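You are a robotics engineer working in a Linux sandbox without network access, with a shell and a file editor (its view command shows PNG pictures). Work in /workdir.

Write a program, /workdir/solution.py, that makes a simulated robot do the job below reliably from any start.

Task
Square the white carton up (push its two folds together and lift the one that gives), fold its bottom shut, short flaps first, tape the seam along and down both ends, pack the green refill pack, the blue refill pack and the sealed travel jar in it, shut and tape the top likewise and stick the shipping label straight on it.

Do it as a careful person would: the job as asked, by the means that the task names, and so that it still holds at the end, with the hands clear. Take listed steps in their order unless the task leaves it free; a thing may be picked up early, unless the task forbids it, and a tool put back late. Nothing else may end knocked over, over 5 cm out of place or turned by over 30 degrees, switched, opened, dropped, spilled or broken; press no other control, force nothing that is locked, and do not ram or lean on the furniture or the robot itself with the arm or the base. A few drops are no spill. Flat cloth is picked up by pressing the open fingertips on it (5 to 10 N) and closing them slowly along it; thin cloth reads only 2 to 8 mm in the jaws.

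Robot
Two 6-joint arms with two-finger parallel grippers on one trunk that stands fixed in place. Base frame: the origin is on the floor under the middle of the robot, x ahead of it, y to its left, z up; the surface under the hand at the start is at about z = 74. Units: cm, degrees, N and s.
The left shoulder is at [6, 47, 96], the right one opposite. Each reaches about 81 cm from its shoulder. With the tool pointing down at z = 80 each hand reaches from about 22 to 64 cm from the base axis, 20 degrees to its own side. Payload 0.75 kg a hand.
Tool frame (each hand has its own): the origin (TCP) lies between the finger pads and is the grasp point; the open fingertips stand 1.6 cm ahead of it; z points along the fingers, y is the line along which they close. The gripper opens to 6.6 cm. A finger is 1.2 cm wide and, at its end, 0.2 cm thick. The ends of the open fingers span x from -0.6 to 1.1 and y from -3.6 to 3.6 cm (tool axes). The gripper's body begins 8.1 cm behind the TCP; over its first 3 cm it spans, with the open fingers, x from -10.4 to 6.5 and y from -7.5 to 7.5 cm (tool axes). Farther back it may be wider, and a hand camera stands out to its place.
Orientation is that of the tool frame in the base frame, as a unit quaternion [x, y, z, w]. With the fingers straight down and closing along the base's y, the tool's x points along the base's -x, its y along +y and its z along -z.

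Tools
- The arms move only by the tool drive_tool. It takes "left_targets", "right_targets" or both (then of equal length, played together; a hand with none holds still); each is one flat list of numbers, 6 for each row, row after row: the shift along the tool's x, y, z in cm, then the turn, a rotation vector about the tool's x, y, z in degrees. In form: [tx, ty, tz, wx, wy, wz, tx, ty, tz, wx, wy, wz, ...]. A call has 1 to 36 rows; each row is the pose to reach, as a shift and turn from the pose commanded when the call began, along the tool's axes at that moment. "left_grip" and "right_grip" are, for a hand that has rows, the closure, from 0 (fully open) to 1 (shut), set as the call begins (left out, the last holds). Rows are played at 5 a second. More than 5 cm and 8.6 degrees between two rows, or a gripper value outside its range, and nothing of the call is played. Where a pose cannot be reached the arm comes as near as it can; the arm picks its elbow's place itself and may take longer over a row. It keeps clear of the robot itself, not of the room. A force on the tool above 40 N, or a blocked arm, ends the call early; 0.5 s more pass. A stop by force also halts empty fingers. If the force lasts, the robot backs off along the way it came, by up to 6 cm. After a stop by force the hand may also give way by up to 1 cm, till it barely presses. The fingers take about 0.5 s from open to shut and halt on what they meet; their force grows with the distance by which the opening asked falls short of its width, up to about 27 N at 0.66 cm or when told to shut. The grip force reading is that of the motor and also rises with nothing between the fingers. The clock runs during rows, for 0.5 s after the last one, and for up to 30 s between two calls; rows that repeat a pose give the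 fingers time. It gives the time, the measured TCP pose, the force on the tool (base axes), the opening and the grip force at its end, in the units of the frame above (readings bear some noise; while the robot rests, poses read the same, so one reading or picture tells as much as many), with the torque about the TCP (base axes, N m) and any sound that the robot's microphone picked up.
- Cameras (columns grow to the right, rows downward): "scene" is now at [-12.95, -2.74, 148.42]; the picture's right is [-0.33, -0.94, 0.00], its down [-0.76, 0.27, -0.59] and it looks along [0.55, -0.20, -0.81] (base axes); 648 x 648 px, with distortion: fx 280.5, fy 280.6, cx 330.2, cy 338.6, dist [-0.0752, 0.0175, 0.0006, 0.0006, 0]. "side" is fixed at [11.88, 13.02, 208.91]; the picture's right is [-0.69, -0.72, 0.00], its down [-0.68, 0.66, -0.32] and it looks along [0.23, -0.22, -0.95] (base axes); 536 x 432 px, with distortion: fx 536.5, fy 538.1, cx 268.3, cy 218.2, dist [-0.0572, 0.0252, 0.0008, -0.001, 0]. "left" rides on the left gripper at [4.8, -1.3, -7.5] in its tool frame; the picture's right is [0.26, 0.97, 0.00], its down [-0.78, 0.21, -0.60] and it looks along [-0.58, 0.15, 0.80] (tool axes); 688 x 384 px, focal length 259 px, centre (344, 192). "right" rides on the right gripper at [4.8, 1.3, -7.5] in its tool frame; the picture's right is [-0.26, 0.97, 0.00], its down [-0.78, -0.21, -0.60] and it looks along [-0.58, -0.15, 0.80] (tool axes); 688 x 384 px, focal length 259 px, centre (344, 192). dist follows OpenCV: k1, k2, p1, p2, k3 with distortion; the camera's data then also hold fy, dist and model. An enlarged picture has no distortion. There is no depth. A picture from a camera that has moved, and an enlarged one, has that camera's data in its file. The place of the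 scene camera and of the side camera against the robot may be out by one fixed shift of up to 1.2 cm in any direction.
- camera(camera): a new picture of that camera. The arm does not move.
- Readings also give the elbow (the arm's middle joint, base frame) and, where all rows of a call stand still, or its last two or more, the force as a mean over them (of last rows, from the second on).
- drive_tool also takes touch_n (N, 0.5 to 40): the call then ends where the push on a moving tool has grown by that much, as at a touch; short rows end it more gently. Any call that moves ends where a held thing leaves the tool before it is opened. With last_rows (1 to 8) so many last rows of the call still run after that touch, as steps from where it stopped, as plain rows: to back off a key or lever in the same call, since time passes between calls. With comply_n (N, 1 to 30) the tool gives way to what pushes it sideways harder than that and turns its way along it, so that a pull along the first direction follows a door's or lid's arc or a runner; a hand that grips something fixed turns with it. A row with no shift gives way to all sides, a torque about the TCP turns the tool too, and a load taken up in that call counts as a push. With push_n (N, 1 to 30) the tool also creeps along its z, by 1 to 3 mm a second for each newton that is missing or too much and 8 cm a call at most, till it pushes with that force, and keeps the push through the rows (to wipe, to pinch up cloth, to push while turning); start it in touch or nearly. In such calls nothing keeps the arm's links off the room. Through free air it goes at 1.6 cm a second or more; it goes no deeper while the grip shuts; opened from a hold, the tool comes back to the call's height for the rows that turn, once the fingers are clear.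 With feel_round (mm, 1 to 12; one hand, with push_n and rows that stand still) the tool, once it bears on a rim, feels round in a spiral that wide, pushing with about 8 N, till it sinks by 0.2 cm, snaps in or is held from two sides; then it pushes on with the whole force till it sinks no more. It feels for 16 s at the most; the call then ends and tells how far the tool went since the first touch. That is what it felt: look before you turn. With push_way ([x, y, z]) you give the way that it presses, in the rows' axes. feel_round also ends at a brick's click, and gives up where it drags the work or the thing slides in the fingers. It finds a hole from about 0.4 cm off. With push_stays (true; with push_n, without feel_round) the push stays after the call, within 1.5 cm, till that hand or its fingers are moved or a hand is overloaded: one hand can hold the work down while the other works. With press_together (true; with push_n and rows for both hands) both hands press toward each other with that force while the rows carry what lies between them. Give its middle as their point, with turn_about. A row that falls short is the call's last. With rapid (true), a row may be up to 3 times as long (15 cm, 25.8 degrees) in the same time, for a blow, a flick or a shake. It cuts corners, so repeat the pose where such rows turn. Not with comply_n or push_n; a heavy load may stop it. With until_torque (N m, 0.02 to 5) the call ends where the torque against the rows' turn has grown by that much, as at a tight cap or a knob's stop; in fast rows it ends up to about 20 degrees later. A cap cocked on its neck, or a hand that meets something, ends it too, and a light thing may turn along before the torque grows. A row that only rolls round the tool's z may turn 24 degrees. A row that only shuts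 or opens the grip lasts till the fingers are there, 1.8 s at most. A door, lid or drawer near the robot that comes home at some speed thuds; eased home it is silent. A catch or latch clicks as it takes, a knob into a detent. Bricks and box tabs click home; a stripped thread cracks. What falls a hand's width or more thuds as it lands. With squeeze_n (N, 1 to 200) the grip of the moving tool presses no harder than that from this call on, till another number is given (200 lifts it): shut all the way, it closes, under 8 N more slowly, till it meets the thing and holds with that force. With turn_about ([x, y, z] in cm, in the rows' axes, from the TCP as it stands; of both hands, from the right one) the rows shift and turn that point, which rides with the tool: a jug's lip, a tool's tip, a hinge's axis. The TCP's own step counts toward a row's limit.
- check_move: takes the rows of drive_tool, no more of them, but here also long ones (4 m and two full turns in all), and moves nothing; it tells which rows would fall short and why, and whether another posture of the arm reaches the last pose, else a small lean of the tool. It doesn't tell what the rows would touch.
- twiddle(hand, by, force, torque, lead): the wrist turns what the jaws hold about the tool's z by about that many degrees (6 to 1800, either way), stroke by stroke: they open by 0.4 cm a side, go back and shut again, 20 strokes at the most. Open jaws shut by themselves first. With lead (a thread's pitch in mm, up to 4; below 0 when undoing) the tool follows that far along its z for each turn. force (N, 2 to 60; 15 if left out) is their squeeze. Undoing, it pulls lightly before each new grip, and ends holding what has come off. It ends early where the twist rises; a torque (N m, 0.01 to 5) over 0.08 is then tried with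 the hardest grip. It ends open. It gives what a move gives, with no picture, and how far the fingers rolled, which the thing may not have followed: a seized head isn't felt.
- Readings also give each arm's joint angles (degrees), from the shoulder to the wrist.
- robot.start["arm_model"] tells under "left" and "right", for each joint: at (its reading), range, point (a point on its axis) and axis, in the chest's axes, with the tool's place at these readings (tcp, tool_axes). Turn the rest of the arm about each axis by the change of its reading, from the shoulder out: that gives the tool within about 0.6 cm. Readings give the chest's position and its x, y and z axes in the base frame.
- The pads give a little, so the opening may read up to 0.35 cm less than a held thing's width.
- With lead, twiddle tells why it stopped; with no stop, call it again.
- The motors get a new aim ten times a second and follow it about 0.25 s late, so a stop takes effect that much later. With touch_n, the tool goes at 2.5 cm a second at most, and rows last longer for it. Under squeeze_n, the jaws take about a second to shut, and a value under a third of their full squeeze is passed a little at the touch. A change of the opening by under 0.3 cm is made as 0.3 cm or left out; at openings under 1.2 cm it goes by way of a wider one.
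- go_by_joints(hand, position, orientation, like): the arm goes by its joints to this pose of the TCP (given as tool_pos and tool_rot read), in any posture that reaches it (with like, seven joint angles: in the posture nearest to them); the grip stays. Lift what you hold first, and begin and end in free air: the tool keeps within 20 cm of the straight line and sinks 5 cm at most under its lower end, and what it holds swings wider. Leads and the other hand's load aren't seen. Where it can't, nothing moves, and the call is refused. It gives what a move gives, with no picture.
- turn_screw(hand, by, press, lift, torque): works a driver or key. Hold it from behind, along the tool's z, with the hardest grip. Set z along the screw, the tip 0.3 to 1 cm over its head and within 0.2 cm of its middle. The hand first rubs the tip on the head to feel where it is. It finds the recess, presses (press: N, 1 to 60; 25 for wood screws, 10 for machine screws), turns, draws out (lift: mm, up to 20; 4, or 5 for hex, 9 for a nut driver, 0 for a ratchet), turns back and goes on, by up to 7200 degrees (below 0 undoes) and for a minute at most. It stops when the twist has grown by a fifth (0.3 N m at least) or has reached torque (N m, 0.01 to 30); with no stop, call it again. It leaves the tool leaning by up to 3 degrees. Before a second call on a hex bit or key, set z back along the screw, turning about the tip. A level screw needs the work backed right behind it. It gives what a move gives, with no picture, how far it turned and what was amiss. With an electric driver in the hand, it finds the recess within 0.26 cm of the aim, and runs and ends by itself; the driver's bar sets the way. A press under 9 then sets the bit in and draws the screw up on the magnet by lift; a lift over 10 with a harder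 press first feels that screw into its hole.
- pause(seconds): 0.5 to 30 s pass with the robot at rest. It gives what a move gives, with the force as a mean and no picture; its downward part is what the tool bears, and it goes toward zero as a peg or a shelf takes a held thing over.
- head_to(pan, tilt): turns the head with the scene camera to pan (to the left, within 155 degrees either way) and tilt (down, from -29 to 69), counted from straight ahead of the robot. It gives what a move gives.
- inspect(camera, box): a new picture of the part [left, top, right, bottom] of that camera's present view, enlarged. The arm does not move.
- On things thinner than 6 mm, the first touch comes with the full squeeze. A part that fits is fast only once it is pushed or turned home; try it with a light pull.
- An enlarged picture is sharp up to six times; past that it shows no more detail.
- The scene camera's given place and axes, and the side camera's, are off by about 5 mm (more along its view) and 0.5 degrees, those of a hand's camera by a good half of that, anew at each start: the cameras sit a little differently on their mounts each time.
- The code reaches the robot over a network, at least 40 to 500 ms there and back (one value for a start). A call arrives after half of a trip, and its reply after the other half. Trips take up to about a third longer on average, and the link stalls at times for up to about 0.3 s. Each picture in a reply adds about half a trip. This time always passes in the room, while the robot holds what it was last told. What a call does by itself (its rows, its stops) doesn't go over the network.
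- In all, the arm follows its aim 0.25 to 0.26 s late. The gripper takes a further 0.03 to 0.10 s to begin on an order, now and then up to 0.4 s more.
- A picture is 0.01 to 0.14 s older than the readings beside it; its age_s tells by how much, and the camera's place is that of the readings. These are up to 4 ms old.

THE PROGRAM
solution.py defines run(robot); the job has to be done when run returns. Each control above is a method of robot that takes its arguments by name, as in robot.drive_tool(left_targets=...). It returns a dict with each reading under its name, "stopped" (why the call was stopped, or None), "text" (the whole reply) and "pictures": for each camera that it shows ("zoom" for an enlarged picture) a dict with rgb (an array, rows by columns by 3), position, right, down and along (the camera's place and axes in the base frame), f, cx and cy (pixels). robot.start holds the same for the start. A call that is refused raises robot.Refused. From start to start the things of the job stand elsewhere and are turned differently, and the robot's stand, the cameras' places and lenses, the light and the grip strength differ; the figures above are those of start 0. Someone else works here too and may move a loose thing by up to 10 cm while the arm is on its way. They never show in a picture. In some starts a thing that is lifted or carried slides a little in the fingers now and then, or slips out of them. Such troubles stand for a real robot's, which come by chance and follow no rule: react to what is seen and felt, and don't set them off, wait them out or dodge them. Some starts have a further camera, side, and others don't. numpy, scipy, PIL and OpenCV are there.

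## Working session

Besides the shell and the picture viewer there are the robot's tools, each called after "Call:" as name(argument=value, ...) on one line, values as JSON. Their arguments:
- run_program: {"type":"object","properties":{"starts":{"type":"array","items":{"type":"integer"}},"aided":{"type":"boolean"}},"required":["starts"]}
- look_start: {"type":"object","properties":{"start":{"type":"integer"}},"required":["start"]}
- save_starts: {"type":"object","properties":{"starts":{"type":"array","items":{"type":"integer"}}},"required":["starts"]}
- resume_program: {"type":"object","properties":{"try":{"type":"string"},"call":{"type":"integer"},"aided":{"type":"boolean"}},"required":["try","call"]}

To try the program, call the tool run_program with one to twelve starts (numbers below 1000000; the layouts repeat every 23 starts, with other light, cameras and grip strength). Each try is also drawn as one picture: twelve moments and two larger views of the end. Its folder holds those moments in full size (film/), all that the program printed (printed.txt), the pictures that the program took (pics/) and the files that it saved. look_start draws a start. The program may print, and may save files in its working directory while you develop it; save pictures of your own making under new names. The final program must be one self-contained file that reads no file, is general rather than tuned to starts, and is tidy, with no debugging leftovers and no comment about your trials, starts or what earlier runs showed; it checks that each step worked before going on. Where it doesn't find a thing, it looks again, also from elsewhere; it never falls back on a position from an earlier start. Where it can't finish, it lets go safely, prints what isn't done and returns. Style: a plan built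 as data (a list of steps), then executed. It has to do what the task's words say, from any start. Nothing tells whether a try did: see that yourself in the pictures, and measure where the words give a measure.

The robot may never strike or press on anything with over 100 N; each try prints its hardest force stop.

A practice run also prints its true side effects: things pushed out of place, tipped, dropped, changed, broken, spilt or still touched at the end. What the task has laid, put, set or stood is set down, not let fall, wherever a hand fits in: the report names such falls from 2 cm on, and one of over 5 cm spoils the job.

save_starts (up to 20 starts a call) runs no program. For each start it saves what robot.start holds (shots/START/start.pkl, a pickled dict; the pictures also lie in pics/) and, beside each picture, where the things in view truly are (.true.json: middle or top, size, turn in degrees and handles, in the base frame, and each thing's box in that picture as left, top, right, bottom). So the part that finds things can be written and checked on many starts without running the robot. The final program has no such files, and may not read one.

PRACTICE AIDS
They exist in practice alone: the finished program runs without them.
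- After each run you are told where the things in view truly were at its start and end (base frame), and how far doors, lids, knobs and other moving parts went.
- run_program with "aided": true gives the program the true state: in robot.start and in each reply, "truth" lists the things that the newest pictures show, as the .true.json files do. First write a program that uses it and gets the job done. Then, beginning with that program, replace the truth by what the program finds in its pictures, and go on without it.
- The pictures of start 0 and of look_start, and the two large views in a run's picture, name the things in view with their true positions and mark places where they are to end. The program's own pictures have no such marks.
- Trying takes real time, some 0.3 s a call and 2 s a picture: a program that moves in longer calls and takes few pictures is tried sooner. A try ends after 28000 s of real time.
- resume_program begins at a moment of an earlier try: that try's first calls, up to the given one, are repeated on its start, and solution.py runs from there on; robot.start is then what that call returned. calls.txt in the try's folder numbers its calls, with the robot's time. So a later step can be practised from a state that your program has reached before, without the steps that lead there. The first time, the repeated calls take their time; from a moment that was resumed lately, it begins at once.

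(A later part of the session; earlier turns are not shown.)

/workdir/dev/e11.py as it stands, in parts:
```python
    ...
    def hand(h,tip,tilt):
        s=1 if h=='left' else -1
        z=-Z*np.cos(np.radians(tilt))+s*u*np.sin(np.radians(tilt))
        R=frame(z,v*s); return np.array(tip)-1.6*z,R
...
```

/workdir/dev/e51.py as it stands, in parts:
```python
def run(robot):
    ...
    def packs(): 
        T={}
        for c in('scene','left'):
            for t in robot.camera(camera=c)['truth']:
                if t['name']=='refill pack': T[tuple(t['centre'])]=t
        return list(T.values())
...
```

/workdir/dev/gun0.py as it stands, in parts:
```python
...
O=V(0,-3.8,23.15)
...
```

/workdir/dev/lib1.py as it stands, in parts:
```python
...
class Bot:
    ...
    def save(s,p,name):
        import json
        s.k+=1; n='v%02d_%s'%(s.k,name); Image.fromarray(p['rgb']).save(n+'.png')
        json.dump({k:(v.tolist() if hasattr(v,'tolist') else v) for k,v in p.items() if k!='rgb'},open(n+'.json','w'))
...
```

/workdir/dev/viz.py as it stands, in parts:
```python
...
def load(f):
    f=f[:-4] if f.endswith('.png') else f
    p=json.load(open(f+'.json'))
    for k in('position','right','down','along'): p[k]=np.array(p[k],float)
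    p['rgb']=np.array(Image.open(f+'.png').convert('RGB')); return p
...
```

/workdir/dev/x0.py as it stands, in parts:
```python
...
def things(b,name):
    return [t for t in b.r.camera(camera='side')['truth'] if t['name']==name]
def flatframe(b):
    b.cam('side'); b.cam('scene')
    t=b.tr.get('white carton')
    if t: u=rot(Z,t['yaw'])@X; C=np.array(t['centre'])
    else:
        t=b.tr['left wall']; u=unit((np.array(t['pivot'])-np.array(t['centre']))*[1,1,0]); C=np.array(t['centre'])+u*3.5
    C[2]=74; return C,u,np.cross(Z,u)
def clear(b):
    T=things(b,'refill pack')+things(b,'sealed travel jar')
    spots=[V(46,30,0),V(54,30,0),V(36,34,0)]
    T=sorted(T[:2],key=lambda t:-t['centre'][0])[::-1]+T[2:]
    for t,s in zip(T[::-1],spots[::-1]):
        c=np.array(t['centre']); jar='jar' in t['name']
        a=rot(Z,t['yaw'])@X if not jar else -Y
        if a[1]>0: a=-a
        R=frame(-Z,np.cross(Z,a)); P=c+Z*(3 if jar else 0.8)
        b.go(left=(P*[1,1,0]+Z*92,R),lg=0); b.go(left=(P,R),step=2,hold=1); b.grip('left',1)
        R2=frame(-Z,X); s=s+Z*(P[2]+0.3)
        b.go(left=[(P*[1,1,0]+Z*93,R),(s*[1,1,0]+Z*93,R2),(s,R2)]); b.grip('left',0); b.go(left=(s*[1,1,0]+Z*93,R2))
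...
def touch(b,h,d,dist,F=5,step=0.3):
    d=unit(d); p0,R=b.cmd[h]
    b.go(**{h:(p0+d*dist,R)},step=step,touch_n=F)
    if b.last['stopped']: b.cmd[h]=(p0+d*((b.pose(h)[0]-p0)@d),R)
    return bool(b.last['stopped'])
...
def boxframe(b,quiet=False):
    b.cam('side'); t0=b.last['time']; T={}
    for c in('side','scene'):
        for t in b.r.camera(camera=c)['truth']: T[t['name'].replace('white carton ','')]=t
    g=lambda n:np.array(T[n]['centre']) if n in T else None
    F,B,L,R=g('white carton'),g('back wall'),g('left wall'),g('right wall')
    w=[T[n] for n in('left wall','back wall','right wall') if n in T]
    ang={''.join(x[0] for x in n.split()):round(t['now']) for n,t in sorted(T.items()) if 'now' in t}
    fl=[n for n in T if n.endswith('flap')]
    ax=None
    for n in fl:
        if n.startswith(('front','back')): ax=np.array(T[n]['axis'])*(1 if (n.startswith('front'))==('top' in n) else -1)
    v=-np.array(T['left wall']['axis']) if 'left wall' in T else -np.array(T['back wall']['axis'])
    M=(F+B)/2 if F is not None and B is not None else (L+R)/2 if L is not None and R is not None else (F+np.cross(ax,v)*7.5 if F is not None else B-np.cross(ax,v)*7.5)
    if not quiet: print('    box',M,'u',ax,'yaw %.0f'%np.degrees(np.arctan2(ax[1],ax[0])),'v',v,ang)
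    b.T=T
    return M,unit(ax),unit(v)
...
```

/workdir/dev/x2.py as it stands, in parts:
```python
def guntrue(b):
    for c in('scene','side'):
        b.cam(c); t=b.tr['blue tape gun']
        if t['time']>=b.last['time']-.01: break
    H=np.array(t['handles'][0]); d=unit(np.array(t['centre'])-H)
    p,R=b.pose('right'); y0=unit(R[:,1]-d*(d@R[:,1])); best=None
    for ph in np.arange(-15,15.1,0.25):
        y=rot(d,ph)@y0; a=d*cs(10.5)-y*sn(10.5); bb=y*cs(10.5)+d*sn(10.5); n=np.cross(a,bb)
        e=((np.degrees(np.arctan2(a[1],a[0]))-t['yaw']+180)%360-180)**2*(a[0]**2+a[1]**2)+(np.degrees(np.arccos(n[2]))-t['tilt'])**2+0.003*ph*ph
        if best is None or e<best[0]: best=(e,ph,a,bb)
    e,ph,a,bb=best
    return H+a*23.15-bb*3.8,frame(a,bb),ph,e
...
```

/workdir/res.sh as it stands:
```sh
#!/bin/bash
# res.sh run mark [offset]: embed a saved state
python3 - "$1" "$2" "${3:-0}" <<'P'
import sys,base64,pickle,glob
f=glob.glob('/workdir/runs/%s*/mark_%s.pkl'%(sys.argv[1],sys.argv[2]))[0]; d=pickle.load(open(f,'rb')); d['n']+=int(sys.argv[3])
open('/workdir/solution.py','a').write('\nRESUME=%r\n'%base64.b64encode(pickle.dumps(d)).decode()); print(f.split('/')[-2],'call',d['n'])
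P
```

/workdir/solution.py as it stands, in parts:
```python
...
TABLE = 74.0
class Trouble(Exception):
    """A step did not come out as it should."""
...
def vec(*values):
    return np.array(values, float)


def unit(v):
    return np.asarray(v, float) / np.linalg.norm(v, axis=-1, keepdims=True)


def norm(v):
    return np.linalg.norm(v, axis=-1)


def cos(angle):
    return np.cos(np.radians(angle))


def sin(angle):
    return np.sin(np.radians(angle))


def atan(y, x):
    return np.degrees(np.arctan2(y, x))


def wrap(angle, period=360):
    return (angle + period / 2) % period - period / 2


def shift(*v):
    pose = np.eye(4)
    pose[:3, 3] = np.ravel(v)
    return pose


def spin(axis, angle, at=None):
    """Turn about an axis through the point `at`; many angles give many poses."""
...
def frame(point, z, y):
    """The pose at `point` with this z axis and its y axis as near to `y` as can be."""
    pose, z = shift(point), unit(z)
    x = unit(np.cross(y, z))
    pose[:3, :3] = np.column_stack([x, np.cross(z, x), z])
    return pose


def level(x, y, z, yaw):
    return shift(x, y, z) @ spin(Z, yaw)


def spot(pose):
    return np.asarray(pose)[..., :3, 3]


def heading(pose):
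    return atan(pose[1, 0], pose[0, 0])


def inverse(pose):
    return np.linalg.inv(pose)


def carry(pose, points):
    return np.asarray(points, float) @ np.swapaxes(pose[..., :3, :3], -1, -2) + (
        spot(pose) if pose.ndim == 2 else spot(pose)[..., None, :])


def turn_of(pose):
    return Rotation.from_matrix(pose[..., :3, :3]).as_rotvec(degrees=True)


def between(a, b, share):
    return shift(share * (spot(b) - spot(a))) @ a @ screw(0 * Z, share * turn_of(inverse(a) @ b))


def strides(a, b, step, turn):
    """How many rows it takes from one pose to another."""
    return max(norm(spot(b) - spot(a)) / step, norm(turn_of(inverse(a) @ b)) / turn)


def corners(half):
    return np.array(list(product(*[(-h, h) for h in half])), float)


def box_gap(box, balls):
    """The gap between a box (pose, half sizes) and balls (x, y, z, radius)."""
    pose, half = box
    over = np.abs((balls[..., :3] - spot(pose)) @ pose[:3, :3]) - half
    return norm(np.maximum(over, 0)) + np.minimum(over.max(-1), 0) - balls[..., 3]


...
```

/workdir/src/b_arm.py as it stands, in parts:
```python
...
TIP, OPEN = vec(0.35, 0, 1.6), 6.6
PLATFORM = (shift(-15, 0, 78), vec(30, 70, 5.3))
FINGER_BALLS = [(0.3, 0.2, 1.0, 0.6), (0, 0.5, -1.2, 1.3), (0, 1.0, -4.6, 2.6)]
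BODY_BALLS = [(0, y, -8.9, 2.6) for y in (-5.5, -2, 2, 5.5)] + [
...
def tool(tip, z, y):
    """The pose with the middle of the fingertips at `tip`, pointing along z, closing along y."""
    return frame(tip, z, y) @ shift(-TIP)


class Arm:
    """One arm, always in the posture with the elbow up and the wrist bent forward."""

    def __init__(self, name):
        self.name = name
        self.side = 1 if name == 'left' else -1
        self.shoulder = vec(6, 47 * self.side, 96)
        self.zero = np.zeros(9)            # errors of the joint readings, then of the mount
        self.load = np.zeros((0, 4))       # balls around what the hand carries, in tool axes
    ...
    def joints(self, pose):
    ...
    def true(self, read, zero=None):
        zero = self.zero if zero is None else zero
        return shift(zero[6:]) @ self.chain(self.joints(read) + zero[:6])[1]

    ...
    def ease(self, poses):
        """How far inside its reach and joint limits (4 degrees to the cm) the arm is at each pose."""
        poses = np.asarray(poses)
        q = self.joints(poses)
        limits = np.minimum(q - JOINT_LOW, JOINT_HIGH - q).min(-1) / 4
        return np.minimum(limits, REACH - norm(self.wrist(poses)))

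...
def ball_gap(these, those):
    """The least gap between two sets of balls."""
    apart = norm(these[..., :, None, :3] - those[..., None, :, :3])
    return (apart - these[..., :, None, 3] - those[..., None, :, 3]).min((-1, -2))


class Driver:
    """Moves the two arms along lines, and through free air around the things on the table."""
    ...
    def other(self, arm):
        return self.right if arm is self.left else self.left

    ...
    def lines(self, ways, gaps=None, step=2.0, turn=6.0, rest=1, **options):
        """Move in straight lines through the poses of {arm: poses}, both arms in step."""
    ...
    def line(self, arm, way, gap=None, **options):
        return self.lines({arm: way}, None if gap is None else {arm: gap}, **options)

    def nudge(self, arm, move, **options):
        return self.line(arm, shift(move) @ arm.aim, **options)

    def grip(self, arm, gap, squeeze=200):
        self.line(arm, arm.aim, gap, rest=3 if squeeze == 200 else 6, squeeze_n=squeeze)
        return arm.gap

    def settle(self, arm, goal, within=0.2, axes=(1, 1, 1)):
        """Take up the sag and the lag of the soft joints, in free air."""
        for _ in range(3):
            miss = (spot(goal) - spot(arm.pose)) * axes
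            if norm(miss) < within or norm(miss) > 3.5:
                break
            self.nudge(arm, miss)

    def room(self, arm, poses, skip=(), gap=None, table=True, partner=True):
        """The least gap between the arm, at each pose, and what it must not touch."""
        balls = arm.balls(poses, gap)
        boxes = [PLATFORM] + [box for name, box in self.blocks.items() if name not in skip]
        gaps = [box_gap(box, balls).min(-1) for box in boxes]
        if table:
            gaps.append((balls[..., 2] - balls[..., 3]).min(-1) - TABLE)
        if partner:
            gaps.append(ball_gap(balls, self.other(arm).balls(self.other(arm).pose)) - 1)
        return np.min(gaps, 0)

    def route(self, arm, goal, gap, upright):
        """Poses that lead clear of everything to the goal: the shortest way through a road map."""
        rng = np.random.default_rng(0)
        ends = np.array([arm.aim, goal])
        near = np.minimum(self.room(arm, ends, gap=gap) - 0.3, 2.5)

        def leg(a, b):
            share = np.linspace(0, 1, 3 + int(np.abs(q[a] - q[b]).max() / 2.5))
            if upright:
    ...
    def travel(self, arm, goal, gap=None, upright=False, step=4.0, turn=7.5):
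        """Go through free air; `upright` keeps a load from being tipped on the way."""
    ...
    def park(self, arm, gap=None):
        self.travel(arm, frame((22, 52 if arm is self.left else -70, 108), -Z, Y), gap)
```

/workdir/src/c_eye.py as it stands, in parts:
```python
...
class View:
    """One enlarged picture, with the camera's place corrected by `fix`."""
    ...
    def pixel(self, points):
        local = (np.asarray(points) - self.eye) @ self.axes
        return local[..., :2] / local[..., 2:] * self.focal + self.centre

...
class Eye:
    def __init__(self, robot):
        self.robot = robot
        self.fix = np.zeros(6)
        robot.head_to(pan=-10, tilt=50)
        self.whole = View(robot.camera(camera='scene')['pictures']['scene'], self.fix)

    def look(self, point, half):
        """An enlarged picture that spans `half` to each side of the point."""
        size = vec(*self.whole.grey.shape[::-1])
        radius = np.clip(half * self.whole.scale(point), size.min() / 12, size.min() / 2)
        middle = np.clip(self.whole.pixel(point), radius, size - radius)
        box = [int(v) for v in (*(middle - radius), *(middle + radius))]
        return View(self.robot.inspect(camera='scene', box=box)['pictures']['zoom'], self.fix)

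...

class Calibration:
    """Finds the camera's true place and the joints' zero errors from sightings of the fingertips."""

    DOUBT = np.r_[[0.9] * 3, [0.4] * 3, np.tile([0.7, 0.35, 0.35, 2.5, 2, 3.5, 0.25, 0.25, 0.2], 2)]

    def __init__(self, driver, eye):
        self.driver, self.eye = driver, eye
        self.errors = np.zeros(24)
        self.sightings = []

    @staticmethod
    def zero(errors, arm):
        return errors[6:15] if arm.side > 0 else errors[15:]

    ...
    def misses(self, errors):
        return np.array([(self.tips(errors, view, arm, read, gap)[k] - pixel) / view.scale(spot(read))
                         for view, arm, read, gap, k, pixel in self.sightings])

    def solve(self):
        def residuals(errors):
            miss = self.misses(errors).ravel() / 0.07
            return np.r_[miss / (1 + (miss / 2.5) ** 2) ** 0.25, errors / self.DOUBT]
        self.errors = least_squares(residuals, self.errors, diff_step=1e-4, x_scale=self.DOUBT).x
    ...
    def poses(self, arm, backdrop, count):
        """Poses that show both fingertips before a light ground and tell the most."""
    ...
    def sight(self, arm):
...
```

View /workdir/tmp/m.png

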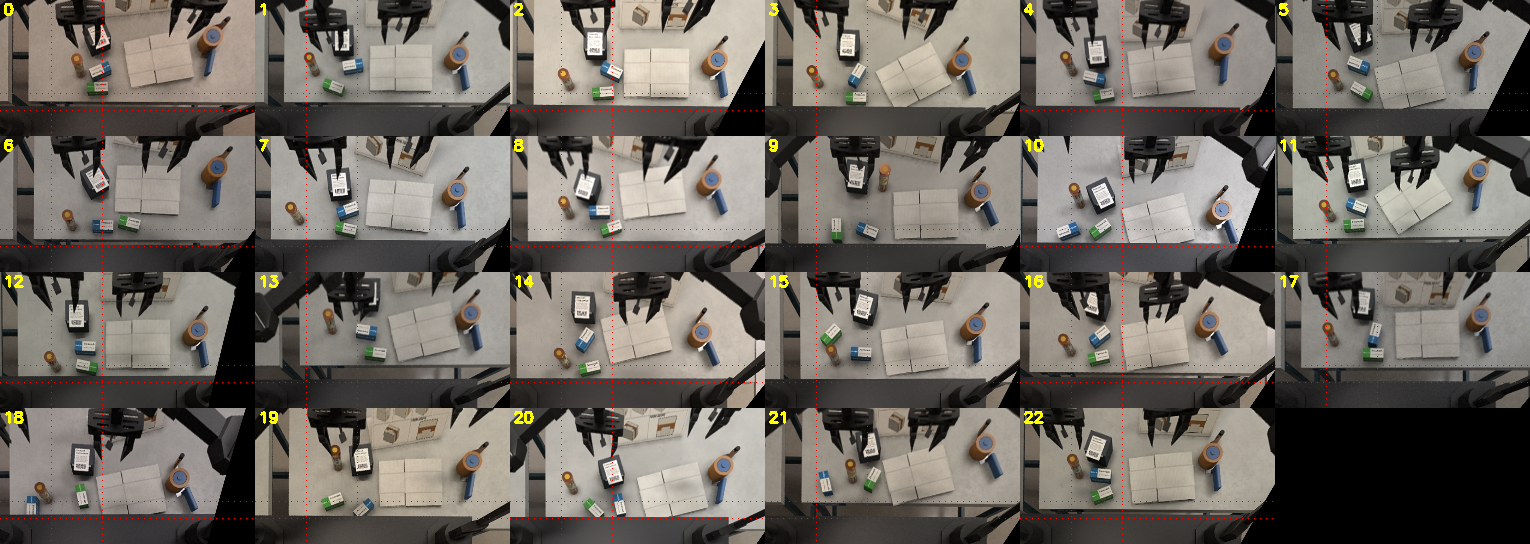

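```bash
cd /workdir; python3 - <<'P'
s=open('src/b_arm.py').read()
a=s.index('    def room(self'); b=s.index('    def route(')
s=s[:a]+'''    def room(self, arm, poses, skip=(), gap=None, at_work=False):
        """The least gap between the arm, at each pose, and what it must not touch.

        At work the fingers may touch the table, and the other arm is not reckoned with.
        """
        balls = arm.balls(poses, gap)
        boxes = [PLATFORM, MAST] + [box for name, box in self.blocks.items() if name not in skip]
        gaps = [box_gap(box, balls).min(-1) for box in boxes]
        gaps.append((balls[..., 2] - balls[..., 3])[..., 6 * at_work:].min(-1) - TABLE)
        if not at_work:
            gaps.append(ball_gap(balls, self.other(arm).balls(self.other(arm).pose)) - 1)
        return np.min(gaps, 0)

    def merit(self, arm, ways, skip=(), gap=OPEN):
        """The margin that the arm has all along each way of key poses."""
        ways = np.asarray(ways)
        merit = arm.ease(ways).min(-1)
        if ways.shape[-3] > 1:
            merit = np.where(np.abs(np.diff(arm.joints(ways), axis=-2)).max((-1, -2)) > 150, -20.0, merit)
        merit, hopeful = np.array(merit), merit > -3
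        merit[hopeful] = np.minimum(merit[hopeful], self.room(arm, ways[hopeful], skip, gap, True).min(-1))
        return merit

    def choose(self, arm, ways, skip=(), gap=OPEN):
        """The best of several ways to do one thing; of nearly equal ones, the first."""
        merit = np.minimum(self.merit(arm, ways, skip, gap), 4)
        return np.asarray(ways)[np.argmax(merit > merit.max() - 0.5)]

'''+s[b:]
s=s.replace("FINGER_BALLS =","MAST = (shift(-15, 0, 115), vec(6, 6, 40))\nFINGER_BALLS =")
s=s.replace('''class Arm:''','''def rolled(way, angle):
    """The same way with the hand rolled about its fingertips."""
    return np.asarray(way) @ spin(Z, angle, TIP)


def either(way):
    return np.array([way, rolled(way, 180)])


class Arm:''')
open('src/b_arm.py','w').write(s)
s=open('src/c_eye.py').read()
s=s.replace("        self.sightings = []\n","        self.sightings, self.touches = [], []\n")
s=s.replace("""            return np.r_[miss / (1 + (miss / 2.5) ** 2) ** 0.25, errors / self.DOUBT]""","""            heights = [carry(arm.true(read, self.zero(errors, arm)), TIP)[2] - TABLE for arm, read in self.touches]
            return np.r_[miss / (1 + (miss / 2.5) ** 2) ** 0.25, np.array(heights) / 0.08, errors / self.DOUBT]""")
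open('src/c_eye.py','w').write(s)
P
cat > src/d_model.py <<'E'
# ---------------------------------------------------------------- the things

END, SIDE = 11.175, 7.675          # from the carton's middle to the middle of its end and side walls
WALL, FLAP, CARD = 6.05, 7.6, 0.35  # half the walls' height, the flaps' length, the card's thickness
ON_FLAPS, ON_BOTTOM = TABLE + 2 * WALL + FLAP, TABLE + 2 * WALL + CARD / 2
GOODS = {'green pack': vec(5.75, 2.6, 2), 'blue pack': vec(5.75, 2.6, 2), 'jar': vec(2.8, 2.8, 5.1)}
FEEDER, LABEL = vec(7.3, 6, 3.8), vec(5.7, 3.8, 0)

# The gun's axes: x runs from the handle to the nose, y toward the roll; the origin is in the roller.
GUN_GRIP, GUN_HEIGHT = vec(-23.0, 3.8, 0), 2.9
GUN_BALLS = np.array([(-27.5, 3.8, 0, 2.2), (-19, 3.8, 0, 2.2), (-10.5, 6.2, 0, 6), (-4, 2.5, 0, 3.2), (0, 0, 0, 2.6)])


def tube_balls(shears):
    """Balls along the rims of the lying carton, from the middle of the wall that it lies on."""
    return np.array([(x + up * 2 * SIDE * cos(shear), y, 0.5 + up * 2 * SIDE * sin(shear), 0.3)
                     for shear, x, y, up in product(shears, np.linspace(-END, END, 5), (-13.6, -7, 0, 7, 13.6),
                                                    (0, 0.33, 0.67, 1))])


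def box_balls(half, middle=(0, 0, 0)):
    """Small balls all over a box."""
    grid = product(*[np.linspace(-h, h, 2 + int(h / 2.5)) for h in half])
    return np.array([(*(np.array(point) + middle), 0.3) for point in grid])


def placed(pose, balls):
    points = carry(pose, balls[:, :3])
    return np.concatenate([points, np.broadcast_to(balls[:, 3:], points.shape[:-1] + (1,))], -1)


E
cat > src/f_job.py <<'E'
# ---------------------------------------------------------------- the job

class Job(Sight):
    """The steps of the job. `flat` is the frame of the lying carton, in the middle of the wall that it
    lies on; `top` is that of the standing one, in the middle of its upper end. In both, x runs along the
    long walls to the robot's right, y away from the robot and z up."""

    def __init__(self, robot):
        super().__init__(robot)
        self.left, self.right = self.driver.arms

    # ---- choosing places

    def clearance(self, poses, balls, skip=()):
        """The gap between a thing made of balls, at each pose, and the other things."""
        boxes = [PLATFORM] + [box for name, box in self.driver.blocks.items() if name not in skip]
        balls = placed(np.asarray(poses), balls)
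        return np.min([box_gap(box, balls).min(-1) for box in boxes], 0)

    def footing(self, poses, points):
        """How far inside the table's front edge these points of a thing stay."""
        return carry(np.asarray(poses), points)[..., 0].min(-1) - self.edge

    def station(self, places, merit, moves, wish, skip=('carton',), enough=2.5):
        """The place at which the arms have room for all moves, [(arm, ways)], as near as can be to a wish."""
        for arm, ways in moves:
            keep = merit > min(merit.max() - 6, -1)
            places, merit = places[keep], merit[keep]
            merit = np.minimum(merit, self.driver.merit(arm, places[:, None, None] @ np.asarray(ways), skip).max(1))
        away = norm(spot(places) - spot(wish)) + 0.2 * norm(turn_of(inverse(wish) @ places))
        best = np.argmax(np.minimum(merit, enough) - 0.04 * away)
        self.margin = merit[best]
        return places[best]

    def grid(self, z, ys, yaws):
        return np.array([level(x, y, z, yaw) for x, y, yaw in product(self.edge + np.arange(4, 21, 1.5), ys, yaws)])

    def clear_away(self, arm, up=6):
        """Lift a hand off what it touches, and park it."""
        self.driver.nudge(arm, up * Z)
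        self.driver.park(arm)

    # ---- getting to know the place

    def survey(self):
        driver, calibration = self.driver, self.calibration
        driver.blocks = {'unseen': (shift(45, -15, 78), vec(40, 70, 6.5)), 'leaflet': (shift(78, -20, 87), vec(20, 40, 14))}
        for arm in driver.arms:
            driver.park(arm, OPEN)
        backdrop = self.eye.look(vec(50, -12, TABLE), 55)
        for arm in driver.arms:
            for pose in calibration.poses(arm, backdrop, 8):
                driver.travel(arm, pose)
                calibration.sight(arm)
            driver.park(arm)
        calibration.solve()
        if len(calibration.sightings) < 16 or np.median(norm(calibration.misses(calibration.errors))) > 0.2:
            raise Trouble('the fingertips were not seen well enough')
        self.see_all()
        for arm in driver.arms:
            ways = [[tool((x, y, TABLE + z), -Z, Y) for z in (5, -1)]
                    for x in self.edge + np.arange(6, 25, 2) for y in np.arange(-30 + 35 * (arm is self.left), 40, 3)]
            above, below = driver.choose(arm, ways, gap=0)
            driver.travel(arm, above, 0)
            driver.line(arm, shift(-3 * Z) @ above)
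            if not driver.line(arm, shift(-1.5 * Z) @ below, step=0.3, touch_n=8):
                if abs(carry(arm.pose, TIP)[2] - TABLE) < 1:
                    calibration.touches.append((arm, arm.read))
            self.clear_away(arm)
        calibration.solve()
        self.see_all()

    # ---- the goods

    @staticmethod
    def grasps(name):
        """Ways to hold one of the goods, in its own axes."""
        depth = GOODS[name][2] - 2.4
        turns = range(0, 360, 20) if name == 'jar' else (0, 180)
        return np.array([spin(Z, turn) @ shift(0, 0, depth + 1) @ spin(Y, -tilt) @ tool((0, 0, -1), -Z, Y)
                         for tilt in (0, 15, -15, 30, -30, 42, -42) for turn in turns])

    def take(self, arm, name, grasp):
        """Pick one of the goods up; tells whether it is in the hand."""
        driver = self.driver
        for _ in range(3):
            pose = self.goods[name] @ grasp
            if driver.merit(arm, [shift(6 * Z) @ pose, pose], [name]) < 0:
                return False
            driver.travel(arm, shift(6 * Z) @ pose, OPEN)
            driver.settle(arm, shift(6 * Z) @ pose)
            if not self.see_item(name):
                break
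        driver.nudge(arm, -3.8 * Z, step=1.5)
        driver.settle(arm, shift(2.2 * Z) @ pose)
        driver.nudge(arm, -2.4 * Z, step=1, touch_n=20)
        held = abs(driver.grip(arm, 0) - 2 * GOODS[name][1] + 0.15) < 0.5
        if held:
            del driver.blocks[name]
            self.hold = inverse(arm.pose) @ self.goods[name]
            arm.load = placed(self.hold, box_balls(GOODS[name]))
        driver.line(arm, shift(4 * Z) @ arm.aim, None if held else OPEN, step=1)
        return held

    def move_item(self, arm, name, spots):
        """Set one of the goods down on the first of these spots that suits the arm."""
        driver, start = self.driver, self.goods[name]
        grasps = self.grasps(name)
        merit = driver.merit(arm, (start @ grasps)[:, None], [name])
        merit = np.minimum(merit, driver.merit(arm, (spots[:, None] @ grasps)[:, :, None], [name]))
        merit = np.minimum(merit, self.clearance(spots, box_balls(GOODS[name]), [name])[:, None] - 2)
        if merit.max() < 0.3:
            return False
        k, g = np.unravel_index(np.argmax(merit > min(merit.max(), 2.5) - 0.3), merit.shape)
        if self.take(arm, name, grasps[g]):
            goal = spots[k] @ inverse(self.hold)
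            driver.travel(arm, shift(3 * Z) @ goal, upright=True, step=3)
            driver.line(arm, shift(-0.7 * Z) @ goal, step=0.6)
            driver.grip(arm, OPEN)
            arm.load = arm.load[:0]
            self.set_item(name, spots[k])
            driver.nudge(arm, 7 * Z)
        self.see_item(name)
        return True

    def clear_goods(self):
        """Stand the goods at the left, out of the carton's way."""
        def spots(name, xs, ys, yaws):
            return np.array([level(x, y, TABLE + GOODS[name][2], yaw) for y, x, yaw in product(ys, xs, yaws)])

        for _ in range(8):
            waiting = sorted((n for n in GOODS if self.goods[n][1, 3] < 23), key=lambda n: -self.goods[n][1, 3])
            if not waiting:
                return self.driver.park(self.left)
            if not any(self.move_item(self.left, name, spots(name, np.arange(54, self.edge + 8, -2), (35, 31, 27), (0, -30)))
                       for name in waiting):
                self.driver.park(self.left)
                name = waiting[0]
                self.move_item(self.right, name, spots(name, self.edge + np.arange(6, 20, 2), (8, 5, 2, -1), (90, 60, 120)))
                self.driver.park(self.right)
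        raise Trouble('the goods could not be moved out of the way')

    # ---- squaring the carton up

    DRAG = tool((8, 0, 0), -Z, X)
    STOP = tool((-11.7, 0, 0), (sin(40), 0, -cos(40)), X)
    PUSH = tool((0, 0, 0), (-sin(35), 0, -cos(35)), Y)
    LEAN = tool((1, 0, 2 * SIDE + CARD), (sin(45), 0, -cos(45)), X)
    LIP = shift(0, -11.3, 2 * SIDE + CARD / 2) @ spin(Z, 25) @ spin(X, -15) @ frame(0 * Z, Y, Z)

    def fold_arc(self, angles, slack=0.0):
        return [shift(END + 15.3 * cos(a) - slack, 0, 0.3 + 15.3 * sin(a)) @ self.PUSH for a in angles]

    def drag_flat(self):
        """Draw the flat carton to where both hands reach its folds."""
        driver, arm = self.driver, self.right
        places = self.grid(TABLE, np.arange(-28, 1, 2), range(-110, -59, 10))
        merit = np.minimum(self.clearance(places, tube_balls((2, 45, 90, 115, 142)), ['carton']),
                           self.footing(places, [(-END, -2, 0), (28, -2, 0)]))
        goal = self.station(places, merit, [
            (self.left, either([self.STOP, shift(-4, 0, 3) @ self.STOP])),
            (self.left, either([self.LEAN, shift(-8, 0, -5) @ self.LEAN])),
            (arm, either(self.fold_arc((0, 45, 90)))), (arm, either([self.DRAG])),
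            (arm, either([self.LIP, self.LIP @ shift(0, 0, -5)]))], level(self.edge + 9, -8, TABLE, -90))
        for _ in range(4):
            self.see_lying()
            start = self.flat
            if strides(start, goal, 1.5, 5) < 1:
                return
            ways = [[between(a, b, s) for a, b in ((start, via), (via, goal)) for s in np.linspace(0, 1, 5)]
                    for via in (between(start, goal, 0.5), level(goal[0, 3], start[1, 3], TABLE, heading(goal)),
                                level(goal[0, 3], start[1, 3], TABLE, heading(start)))]
            way = np.array(max(ways, key=lambda way: min(2, self.clearance(way[2:], tube_balls([2]), ['carton']).min())))
            way = driver.choose(arm, either(way @ self.DRAG), ['carton'])
            driver.travel(arm, shift(5 * Z) @ way[0], OPEN)
            if not self.see_lying():
                driver.line(arm, shift(-1.0 * Z) @ way[0], step=0.8)
                driver.line(arm, shift(-1.0 * Z) @ way, step=1, turn=3)
                driver.nudge(arm, 8 * Z)
                self.flat = goal
        raise Trouble('the flat carton could not be drawn into reach')

    def square_up(self):
        """Push the two folds together, lift the right one, and bend the walls on past the square."""
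        driver, left, right = self.driver, self.left, self.right
        self.see_lying()
        flat, skip = self.flat, ['carton']
        stop = driver.choose(left, either([flat @ self.STOP]), skip, 0)[0]
        arc = driver.choose(right, either(flat @ self.fold_arc((0, 45, 90))), skip, 0)
        push = inverse(flat @ self.fold_arc([0])[0]) @ arc[0]

        def at_fold(x, z):
            return flat @ shift(x, 0, z) @ self.PUSH @ push

        def at_stop(x, z):
            return shift(flat[:3, :3] @ (x, 0, z)) @ stop

        driver.travel(left, at_stop(-2, 4), 0)
        driver.travel(right, at_fold(29, 4), 0)
        driver.lines({left: [at_stop(-2, 1), at_stop(-1.5, -0.7), at_stop(0.3, -0.7)],
                      right: [at_fold(29, 1), at_fold(28.5, -0.5), at_fold(25, -0.5)]}, step=0.6)
        for x, z in ((22, -0.3), (21.5, 3), (20.5, 5), (19.5, 5), (18.5, 5)):
            driver.line(right, at_fold(x, z), step=0.6)
            if z > 4 and self.see_fold() > 10:
                break
        else:
            raise Trouble('neither fold gave')
        flat = self.flat
        driver.line(right, flat @ self.fold_arc((25, 35, 45, 60, 75, 86), 1.8) @ push, step=0.8)
        driver.line(left, [at_stop(-4, 2), at_stop(-5, 19)])
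        self.see_lying()
        lean = driver.choose(left, either(self.flat @ [self.LEAN, shift(-8, 0, -5) @ self.LEAN]), skip, 0)[0]

        def at_top(x, z):
            return shift(self.flat[:3, :3] @ (x, 0, z)) @ lean

        driver.line(left, at_top(0, 3.5))
        driver.line(left, at_top(0, -2), step=0.8)
        driver.line(right, [shift(4 * Z) @ right.aim, shift(flat[:3, :3] @ (12, 0, 10)) @ right.aim])
        driver.line(left, [at_top(-3, -2), at_top(-6, -3.6), at_top(-7.5, -6.6)], step=0.7)
        driver.line(left, [at_top(-3, -2), at_top(0, 1), at_top(0, 6)], step=1)
        self.shear = 88
        self.see_lying()
        driver.park(left)
        if abs(self.shear - 90) > 14:
            raise Trouble('the carton does not stay square')

    def stand_up(self):
        """Take the upper bottom flap and stand the carton on its top flaps."""
        driver, arm = self.driver, self.right
        goal = self.closing_place(ON_FLAPS)
        middle = self.flat @ shift(2 * SIDE * cos(self.shear) / 2, 0, SIDE + CARD / 2)
        lip = inverse(middle) @ self.flat @ shift(2 * SIDE * cos(self.shear), 0, 0) @ self.LIP
        end = goal @ shift(-WALL * Z) @ spin(X, -90)
        way = driver.choose(arm, either([middle @ lip, shift(12 * Z) @ middle @ lip,
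                                         shift(10 * Z) @ between(middle, end, 0.5) @ lip, shift(6 * Z) @ end @ lip]), ['carton'])
        driver.travel(arm, way[0] @ shift(0, 0, -6), 5.5)
        driver.line(arm, way[0], step=1.5)
        if not 0.05 < driver.grip(arm, 0) < 0.8:
            raise Trouble('the flap was missed')
        del driver.blocks['carton']
        driver.line(arm, way[1:], step=1.5, turn=5, rest=3)
        self.top = goal
        driver.nudge(arm, -6.3 * Z, step=0.7)
        driver.grip(arm, 4.5)
        driver.line(arm, arm.aim @ shift(0, 0, -7))
        self.see_standing()

    # ---- folding an end shut

    def short_flap(self, end):
        """Key poses at the short flap of one end (-1 left, 1 right): over it, folding it in, pinched."""
        def at(x, z, gap=OPEN):
            return tool((end * (x + gap / 2), 0, z), -Z, X)
        arc = [at(END - 5 * sin(a) + 0.4 * cos(a), 5 * cos(a) + 0.4 * sin(a) - 0.4) for a in (0, 25, 50, 70, 90)]
        return np.array([at(13.5, 12), at(13.5, 5), *arc, at(6.3, -2.7), at(END - 0.9, -2.7, 1.3)])

    def clamp(self):
        return np.array([tool((END, 0, z), -Z, X) for z in (11, -1.3)])

    @staticmethod
    def inside(way):
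        """Both rolls of an upright hand, set off so that its small camera passes between the long flaps."""
        return either(way) @ shift(-1.8, 0, 0)

    def closing_place(self, z):
        places = self.grid(z, np.arange(-18, 7, 2), range(-110, -59, 10))
        merit = np.minimum(self.clearance(places, box_balls((END, SIDE, 13.6), (0, 0, -6)), ['carton']) - 1,
                           self.footing(places, corners((END, SIDE, 0))))
        return self.station(places, merit, [(self.left, self.inside(self.short_flap(-1)[[0, 6, 8]])),
                                            (self.right, self.inside(self.short_flap(1)[[0, 6, 8]]))],
                            level(self.edge + 11, -8, z, -90))


E
cat > src/e_sight.py <<'E'
class Sight:
    def __init__(self, robot):
        self.driver, self.eye = Driver(robot), Eye(robot)
        self.calibration = Calibration(self.driver, self.eye)
        self.goods, self.shear = {}, 2

    def set_item(self, name, pose):
        self.goods[name] = pose
        self.driver.blocks[name] = (pose, GOODS[name])

    def set_lying(self, flat, shear):
        self.flat, self.shear = flat, shear
        lean, height = SIDE * cos(shear), SIDE * sin(shear) + CARD / 2
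        self.driver.blocks['carton'] = (flat @ shift(lean, 0, height), vec(END + abs(lean) + 0.2, WALL + FLAP, height))

    def set_standing(self, top, flaps=FLAP):
        self.top = top
        self.driver.blocks['carton'] = (top @ shift(0, 0, flaps - 14), vec(END + 0.5, SIDE + 0.5, 14))

    def set_gun(self, gun):
        self.gun = gun
        self.driver.blocks['gun'] = (gun @ shift(-14, 5, 0), vec(15.5, 6.7, GUN_HEIGHT))


E
cat > dev/aid.py <<'E'
import pickle,base64,time,json,io,zlib
from PIL import Image
np.set_printoptions(precision=1,suppress=True,linewidth=170)
class Count:
    def __init__(s,r,n=0): s._r=r; s.n=n; s.start=r.start; s.Refused=r.Refused; s.T={}; s.time=r.start['time']; s.note(r.start)
    def note(s,r):
        s.time=r.get('time',s.time); s.fresh=r.get('truth') or []
        for t in s.fresh: s.T[t['name'].replace('white carton ','')]=dict(t,time=s.time)
    def __getattr__(s,k):
        f=getattr(s._r,k)
        def g(**kw):
            s.n+=1; r=f(**kw); s.note(r)
            ex=[l for l in r.get('text','').split('\n') if 'heard' in l or 'reach' in l]
            if r.get('stopped') or ex: print('   [%d %s]'%(s.n,k),(r.get('stopped') or '')[:90],[e[:110] for e in ex])
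            return r
        return g
def P(T): return '(%.1f %.1f %.1f y%.0f)'%(*spot(T),heading(T))
def rep(j,tag,*arms):
    for a in arms or j.driver.arms: print('  ',tag,a.name[0],'tip',carry(a.pose,TIP),'err',spot(a.pose)-spot(a.aim),'F',a.force,'w',a.gap,'ease %.1f'%a.ease(a.pose))
def truth(j):
    r=j.driver.robot; T={}; j.packs={}
    for c in('scene','side'):
        try: r.camera(camera=c)
        except Exception: continue
        for t in r.fresh:
            T[t['name'].replace('white carton ','')]=t
            if t['name']=='refill pack': j.packs[tuple(t['centre'])]=t
    return T
def snap(j,name,point=None,half=22):
    if point is None: point=spot(j.top) if hasattr(j,'top') else carry(j.flat,(6,0,5))
    v=j.eye.look(point,half); j.k=getattr(j,'k',0)+1; n='v%03d_%s'%(j.k,name); Image.fromarray(np.asarray(v.picture['rgb'])).save(n+'.png')
    meta=dict(pic={k:x for k,x in v.picture.items() if k!='rgb'},fix=j.eye.fix,truth=j.driver.robot.fresh,arms=[(a.name,a.pose,a.gap,a.load) for a in j.driver.arms],state={k:x for k,x in j.__dict__.items() if k in('flat','top','shear','gun','goods','edge','hold')},blocks=j.driver.blocks)
    pickle.dump(meta,open(n+'.pkl','wb')); return v
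def angles(T): return ' '.join('%s=%d'%(''.join(x[0] for x in n.split()),t['now']) for n,t in sorted(T.items()) if 'now' in t)
def tube(T):
    """centre, u along front wall, v toward top flaps, shear"""
    g=lambda n:np.array(T[n]['centre']) if n in T else None
    w=[n for n in('left wall','right wall','back wall') if n in T]
    th=T[w[0]]['now'] if w[0]!='back wall' else 180-T[w[0]]['now']; v=-unit(T[w[0]]['axis'])
    n=[n for n in T if n.endswith('flap') and n.startswith(('front','back'))][0]
    u=unit(T[n]['axis'])*(1 if n.startswith('front')==('top' in n) else -1); e=u*cos(th)+np.cross(u,v)*sin(th)
    M=[c+d for c,d in((g('white carton'),e*7.5+np.cross(u,v)*.175),(g('back wall'),-e*7.5-np.cross(u,v)*.175)) if c is not None]
    if not M: M=[c+d for c,d in((g('left wall'),u*END),(g('right wall'),-u*END)) if c is not None]
    return np.mean(M,0),u,v,th
def true_gun(j,T):
    t=T['blue tape gun']; H=np.array(t['handles'][0]); d=unit(np.array(t['centre'])-H)
    y0=j.right.pose[:3,1] if len(j.right.load) or t['tilt']>3 else np.cross(Z,d); y0=unit(y0-d*(d@y0)); best=None
    for y1 in(y0,-y0):
      for ph in np.arange(-15,15.1,0.25):
        y=spin(d,ph)[:3,:3]@y1; a=d*cos(10.5)-y*sin(10.5); bb=y*cos(10.5)+d*sin(10.5); n=np.cross(a,bb)
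        e=wrap(atan(a[1],a[0])-t['yaw'])**2*(a[0]**2+a[1]**2)+(np.degrees(np.arccos(np.clip(n[2],-1,1)))-t['tilt'])**2+0.003*ph*ph+(50 if bb[1]<0 else 0)
        if best is None or e<best[0]: best=(e,a,bb,n)
    e,a,bb,n=best; return frame(H+a*23.15-bb*3.8,n,bb)
class Aided(Job):
    def see_all(j):
        T=truth(j); T0=j.driver.robot.T; B=j.driver.blocks; B.pop('unseen',None)
        v=j.eye.look(vec(40,-10,74),50); xs=np.arange(15,40,.2); G=np.nanmedian(v.at(v.pixel(np.dstack([*np.meshgrid(xs,np.arange(-45,35,1.)),np.full((80,len(xs)),74.)])),v.grey),0)
        j.edge=xs[np.nonzero(G<0.65*np.median(G[-15:]))[0].max()]+.2
        for n,t in zip(('green pack','blue pack'),j.packs.values()): j.set_item(n,level(*t['centre'],t['yaw']))
        t=T0['sealed travel jar']; j.set_item('jar',level(*t['centre'],0))
        t=T0['shipping label']; j.label=level(*t['centre'],wrap(t['yaw']+90,180)); B['feeder']=(j.label@shift(1.4,0,-3.8),FEEDER)
        j.set_gun(true_gun(j,T0)); j.see_lying()
        c=carry(j.flat,(7.5,0,0)); B['leaflet']=(shift(max(c[0]+26,68),c[1],87),vec(9,24,14))
        print('edge %.1f'%j.edge,'gun',P(j.gun),'label',P(j.label),'cal',j.calibration.errors[:6].round(2).tolist())
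    def see_item(j,name):
        T=truth(j); old=j.goods[name]; c=[T['sealed travel jar']] if name=='jar' and 'sealed travel jar' in T else [] if name=='jar' else list(j.packs.values())
        c=[t for t in c if all(norm(t['centre']-spot(g))>2 for n,g in j.goods.items() if n!=name)]
        if not c: print('   unseen',name); return False
        t=min(c,key=lambda t:norm(t['centre']-spot(old))); new=level(*t['centre'],heading(old)+(0 if name=='jar' else wrap(t['yaw']-heading(old),180)))
        j.set_item(name,new); m=strides(old,new,.5,5)>1
        if m or t['tilt']: print('   moved',name,P(old),P(new),t['tilt'])
        return m
    def see_lying(j):
        T=truth(j); M,u,v,th=tube(T); old=getattr(j,'flat',None); C=M-u*7.5*cos(th)
        j.set_lying(level(C[0],C[1],74,atan(u[1],u[0])),th); print('   lying',P(j.flat),'z %.1f'%M[2],th); snap(j,'lying',half=26)
        return old is not None and strides(old,j.flat,1,4)>1
    def see_fold(j):
        j.see_lying(); rep(j,'fold',j.right); return j.shear
    def see_standing(j,flaps=FLAP):
        T=truth(j); M,u,v,th=tube(T); old=j.top; up=v*np.sign(v[2]); u=u*np.sign(u@old[:3,0]); O=M+up*WALL; j.shear=th
        j.set_standing(level(O[0],O[1],old[2,3],atan(u[1],u[0])),flaps); print('   top',P(j.top),'was',P(old),'z %.1f tilt %.0f'%(O[2],np.degrees(np.arccos(min(1,up[2])))),angles(T)); snap(j,'top')
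        return strides(old,j.top,1,4)>1
def mark(j,i):
    r=j.driver.robot; keep=j.calibration.sightings,j.eye.whole; j.driver.robot=j.eye.robot=None; j.calibration.sightings=[]
    w=j.eye.whole=View(dict(j.eye.whole.picture,rgb=np.zeros((648,648,3),np.uint8)),j.eye.fix); reply=j.driver.reply; j.driver.reply={k:x for k,x in reply.items() if k not in('pictures','truth')}
    class Pk(pickle.Pickler):
        def persistent_id(s,o): return o.__name__ if isinstance(o,type) and globals().get(o.__name__) is o and o.__name__ in('Aided','Job','Driver','Arm','Eye','View','Calibration','Logged') else None
        def reducer_override(s,o): return (getattr,(type(o),'__new__'),) if False else NotImplemented
    def flat(o,seen):
        if type(o).__name__ in('Driver','Arm','Eye','View','Calibration'): return ('@',type(o).__name__)
        return o
    own=lambda o:{k:x for k,x in o.__dict__.items() if k not in('driver','eye','calibration','left','right','arms','whole','robot','sightings','touches') and not isinstance(x,(View,Arm))}
    st=dict(n=r.n,i=i,job=own(j),driver=own(j.driver),left=own(j.left),right=own(j.right),eye=own(j.eye),pic={k:x for k,x in w.picture.items() if k!='rgb'})
    pickle.dump(st,open('mark_%s.pkl'%i,'wb')); j.driver.robot=j.eye.robot=r; j.calibration.sightings,j.eye.whole=keep; j.driver.reply=reply
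def begin(robot,cls):
    if 'RESUME' not in globals(): return cls(Count(robot)),0
    st=pickle.loads(base64.b64decode(RESUME)); r=Count(robot,st['n']); j=cls.__new__(cls); j.__dict__.update(st['job'])
    d=j.driver=Driver.__new__(Driver); d.__dict__.update(st['driver']); d.robot=r; d.left,d.right=d.arms=j.left,j.right=Arm('left'),Arm('right'); j.left.__dict__.update(st['left']); j.right.__dict__.update(st['right'])
    e=j.eye=Eye.__new__(Eye); e.__dict__.update(st['eye']); e.robot=r; e.whole=View(dict(st['pic'],rgb=np.zeros((648,648,3),np.uint8)),e.fix); j.calibration=Calibration(d,e)
    return j,st['i']
def run(robot):
    j,i0=begin(robot,Aided)
    for i,(name,*args) in list(enumerate(STEPS))[i0:]:
        t0=time.process_time()
        try: (getattr(j,name) if hasattr(j,name) else lambda *a:globals()[name](j,*a))(*args)
        except Trouble as e: print('TROUBLE',name,e); rep(j,'at'); snap(j,'trouble',half=30); return
        mark(j,i+1); print('#%d %s done: call %d t=%.0f cpu %.0f margin %.1f'%(i+1,name,j.driver.robot.n,j.driver.robot.time,time.process_time()-t0,getattr(j,'margin',0)))
E
python3 - <<'P'
s=open('/workdir/dev/aid.py').read()
a=s.index("    class Pk(pickle"); b=s.index("    own=lambda o")
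s=s[:a]+s[b:]
s=s.replace("M=[c+d for c,d in((g('white carton')","M=[c+d for c,d in((g('white carton')")
open('/workdir/dev/aid.py','w').write(s)
P
cat > dv.sh <<'E'
#!/bin/bash
# dv.sh steps.py [run mark]
cat src/[a-f]*.py dev/aid.py "$1" > solution.py; python3 -m py_compile solution.py || exit
[ -n "$2" ] && ./res.sh $2 $3
exit 0
E
chmod +x dv.sh; echo "STEPS=[('survey',),('clear_goods',),('drag_flat',),('square_up',),('stand_up',)]" > dev/s1.py; ./dv.sh dev/s1.py
```

```text
(no output)
```

Call:
run_program(starts=[4], aided=true)

```text
start 4: the program crashed; ended at 113 s after 46 calls; force stops 0; side effects: none; picture: runs/078_start4/film.png
truly, at the start (base frame, cm): white carton middle [41.8, -15.2, 74.2], turned -83.0 degrees; refill pack middle [27.1, 10.4, 76.0], turned -79.0 degrees; white carton inside top [36.3, -15.9, 81.8], turned -83.0 degrees; refill pack middle [36.3, 15.5, 76.0], turned 77.0 degrees; sealed travel jar middle [42.0, 28.5, 79.1], turned 160.0 degrees; shipping label middle [46.7, 13.5, 81.5], turned -83.0 degrees; white carton left bottom flap middle [31.9, -12.9, 74.8], turned to 0.0 degrees (shut 90.0, open 0.0); white carton front bottom flap middle [32.0, -16.4, 74.2], turned to 0.0 degrees (shut 90.0, open 0.0); white carton left wall middle [41.3, -11.7, 74.8], turned to 2.0 degrees (shut 90.0, open 0.0); label feeder middle [49.3, 13.8, 77.7], turned -83.0 degrees; white carton left top flap middle [50.7, -10.4, 74.8], turned to 0.0 degrees (shut 90.0, open 0.0); white carton back bottom flap middle [33.9, -31.3, 75.1], turned to 0.0 degrees (shut 90.0, open 0.0); white carton front top flap middle [51.6, -13.9, 74.2], turned to 0.0 degrees (shut 90.0, open 0.0); white carton back wall middle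 [43.7, -30.0, 75.1], turned to 178.0 degrees (shut 90.0, open 0.0); white carton back top flap middle [53.5, -28.7, 75.1], turned to 0.0 degrees (shut 90.0, open 0.0); leaflet middle [69.8, -19.6, 87.3], turned -87.0 degrees
truly, at the end (base frame, cm): white carton middle [41.8, -15.2, 74.2], turned -83.0 degrees; refill pack middle [27.1, 10.4, 76.0], turned -79.0 degrees; white carton inside top [36.3, -15.9, 81.8], turned -83.0 degrees; refill pack middle [36.3, 15.5, 76.0], turned 77.0 degrees; sealed travel jar middle [42.0, 28.5, 79.1], turned 160.0 degrees; shipping label middle [46.7, 13.5, 81.5], turned -83.0 degrees
truly, parts that move: white carton left bottom flap turns from 90 (shut) to 0 (open) degrees: 0 at the start, 0 to 0 on the way, 0 at the end; white carton front bottom flap turns from 90 (shut) to 0 (open) degrees: 0 at the start, 0 to 0 on the way, 0 at the end; white carton left wall turns from 90 (shut) to 0 (open) degrees: 2 at the start, 2 to 2 on the way, 2 at the end; white carton left top flap turns from 90 (shut) to 0 (open) degrees: 0 at the start, 0 to 0 on the way, 0 at the end; white carton back bottom flap turns from 90 (shut) to 0 (open) degrees: 0 at the start, 0 to 0 on the way, 0 at the end; white carton front top flap turns from 90 (shut) to 0 (open) degrees: 0 at the start, 0 to 0 on the way, 0 at the end; white carton back wall turns from 90 (shut) to 0 (open) degrees: 178 at the start, 178 to 178 on the way, 178 at the end; white carton back top flap turns from 90 (shut) to 0 (open) degrees: 0 at the start, 0 to 0 on the way, 0 at the end
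Traceback (most recent call last):
  File "solution.py", line 993, in run
    try: (getattr(j,name) if hasattr(j,name) else lambda *a:globals()[name](j,*a))(*args)
         ~~~~~~~~~~~~~~~~~~~~~~~~~~~~~~~~~~~~~~~~~~~~~~~~~~~~~~~~~~~~~~~~~~~~~~~~~^^^^^^^
  File "solution.py", line 679, in survey
    self.see_all()
    ~~~~~~~~~~~~^^
  File "solution.py", line 956, in see_all
    j.set_gun(true_gun(j,T0)); j.see_lying()
                               ~~~~~~~~~~~^^
  File "solution.py", line 968, in see_lying
    T=truth(j); M,u,v,th=tube(T); old=getattr(j,'flat',None); C=M-u*7.5*cos(th)
                         ~~~~^^^
  File "solution.py", line 933, in tube
    th=T[w[0]]['now'] if w[0]!='back wall' else 180-T[w[0]]['now']; v=-unit(T[w[0]]['axis'])
                         ~^^^
IndexError: list index out of range
```

```bash
cd /workdir; cat src/a_geo.py src/b_arm.py src/c_eye.py > tmp/core.py; cat > tmp/a.py <<'P'
exec(open('tmp/core.py').read())
import pickle
D=pickle.load(open('runs/077_start12/cal.pkl','rb')); e=D['errors']
a=np.array(D['V'][0]['rgb']); b=np.array(D['V'][2]['rgb']); print(a.shape)
v=View(D['V'][2],e[:6]); G=level(40.9,-52.6,79.6,10)
# orthophoto of the gun at its upper face
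import sys
xs=np.arange(-22,16,.07); ys=np.arange(10,-10,-.07); P=carry(G,np.dstack([*np.meshgrid(xs,ys),np.zeros((len(ys),len(xs)))]))
o=np.nan_to_num(v.at(v.pixel(P))).astype(np.uint8)
top=np.hstack([a[60:640,:560],b[60:640,60:600]]); o=cv2.copyMakeBorder(o,0,0,0,top.shape[1]-o.shape[1],0)
cv2.imwrite('tmp/m.png',top[...,::-1])
P
python3 tmp/a.py; ls runs/06[3-9]*/v*.png | head -30; grep -h -o '"name": "blue tape gun[^}]*}' shots/20/pics/*scene.true.json | head -2
```

```text
(648, 648, 3)
runs/063_start16/v01_free.png
runs/063_start16/v02_l.png
runs/063_start16/v03_z.png
runs/063_start16/v04_s.png
runs/065_start16/v01_nose.png
runs/065_start16/v02_l.png
runs/065_start16/v03_down.png
runs/065_start16/v04_pulled.png
runs/065_start16/v05_up.png
runs/066_start16/v01_a.png
runs/066_start16/v02_b.png
runs/066_start16/v03_c.png
runs/066_start16/v04_leaf.png
runs/067_start16/v01_up35.png
runs/067_start16/v02_up10.png
runs/067_start16/v03_up55.png
runs/067_start16/v04_up-10.png
runs/069_start16/v01_over.png
runs/069_start16/v02_down.png
runs/069_start16/v03_pulled.png
runs/069_start16/v04_up.png
"name": "blue tape gun", "centre": [44.3, -61.6, 76.9], "size": [30.7, 12.5, 5.8], "yaw": -10.0, "tilt": 0, "foot_top_z": [74.0, 79.8], "handles": [[34.8, -61.6, 76.9]], "box": [475, 190, 532, 284]}
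```

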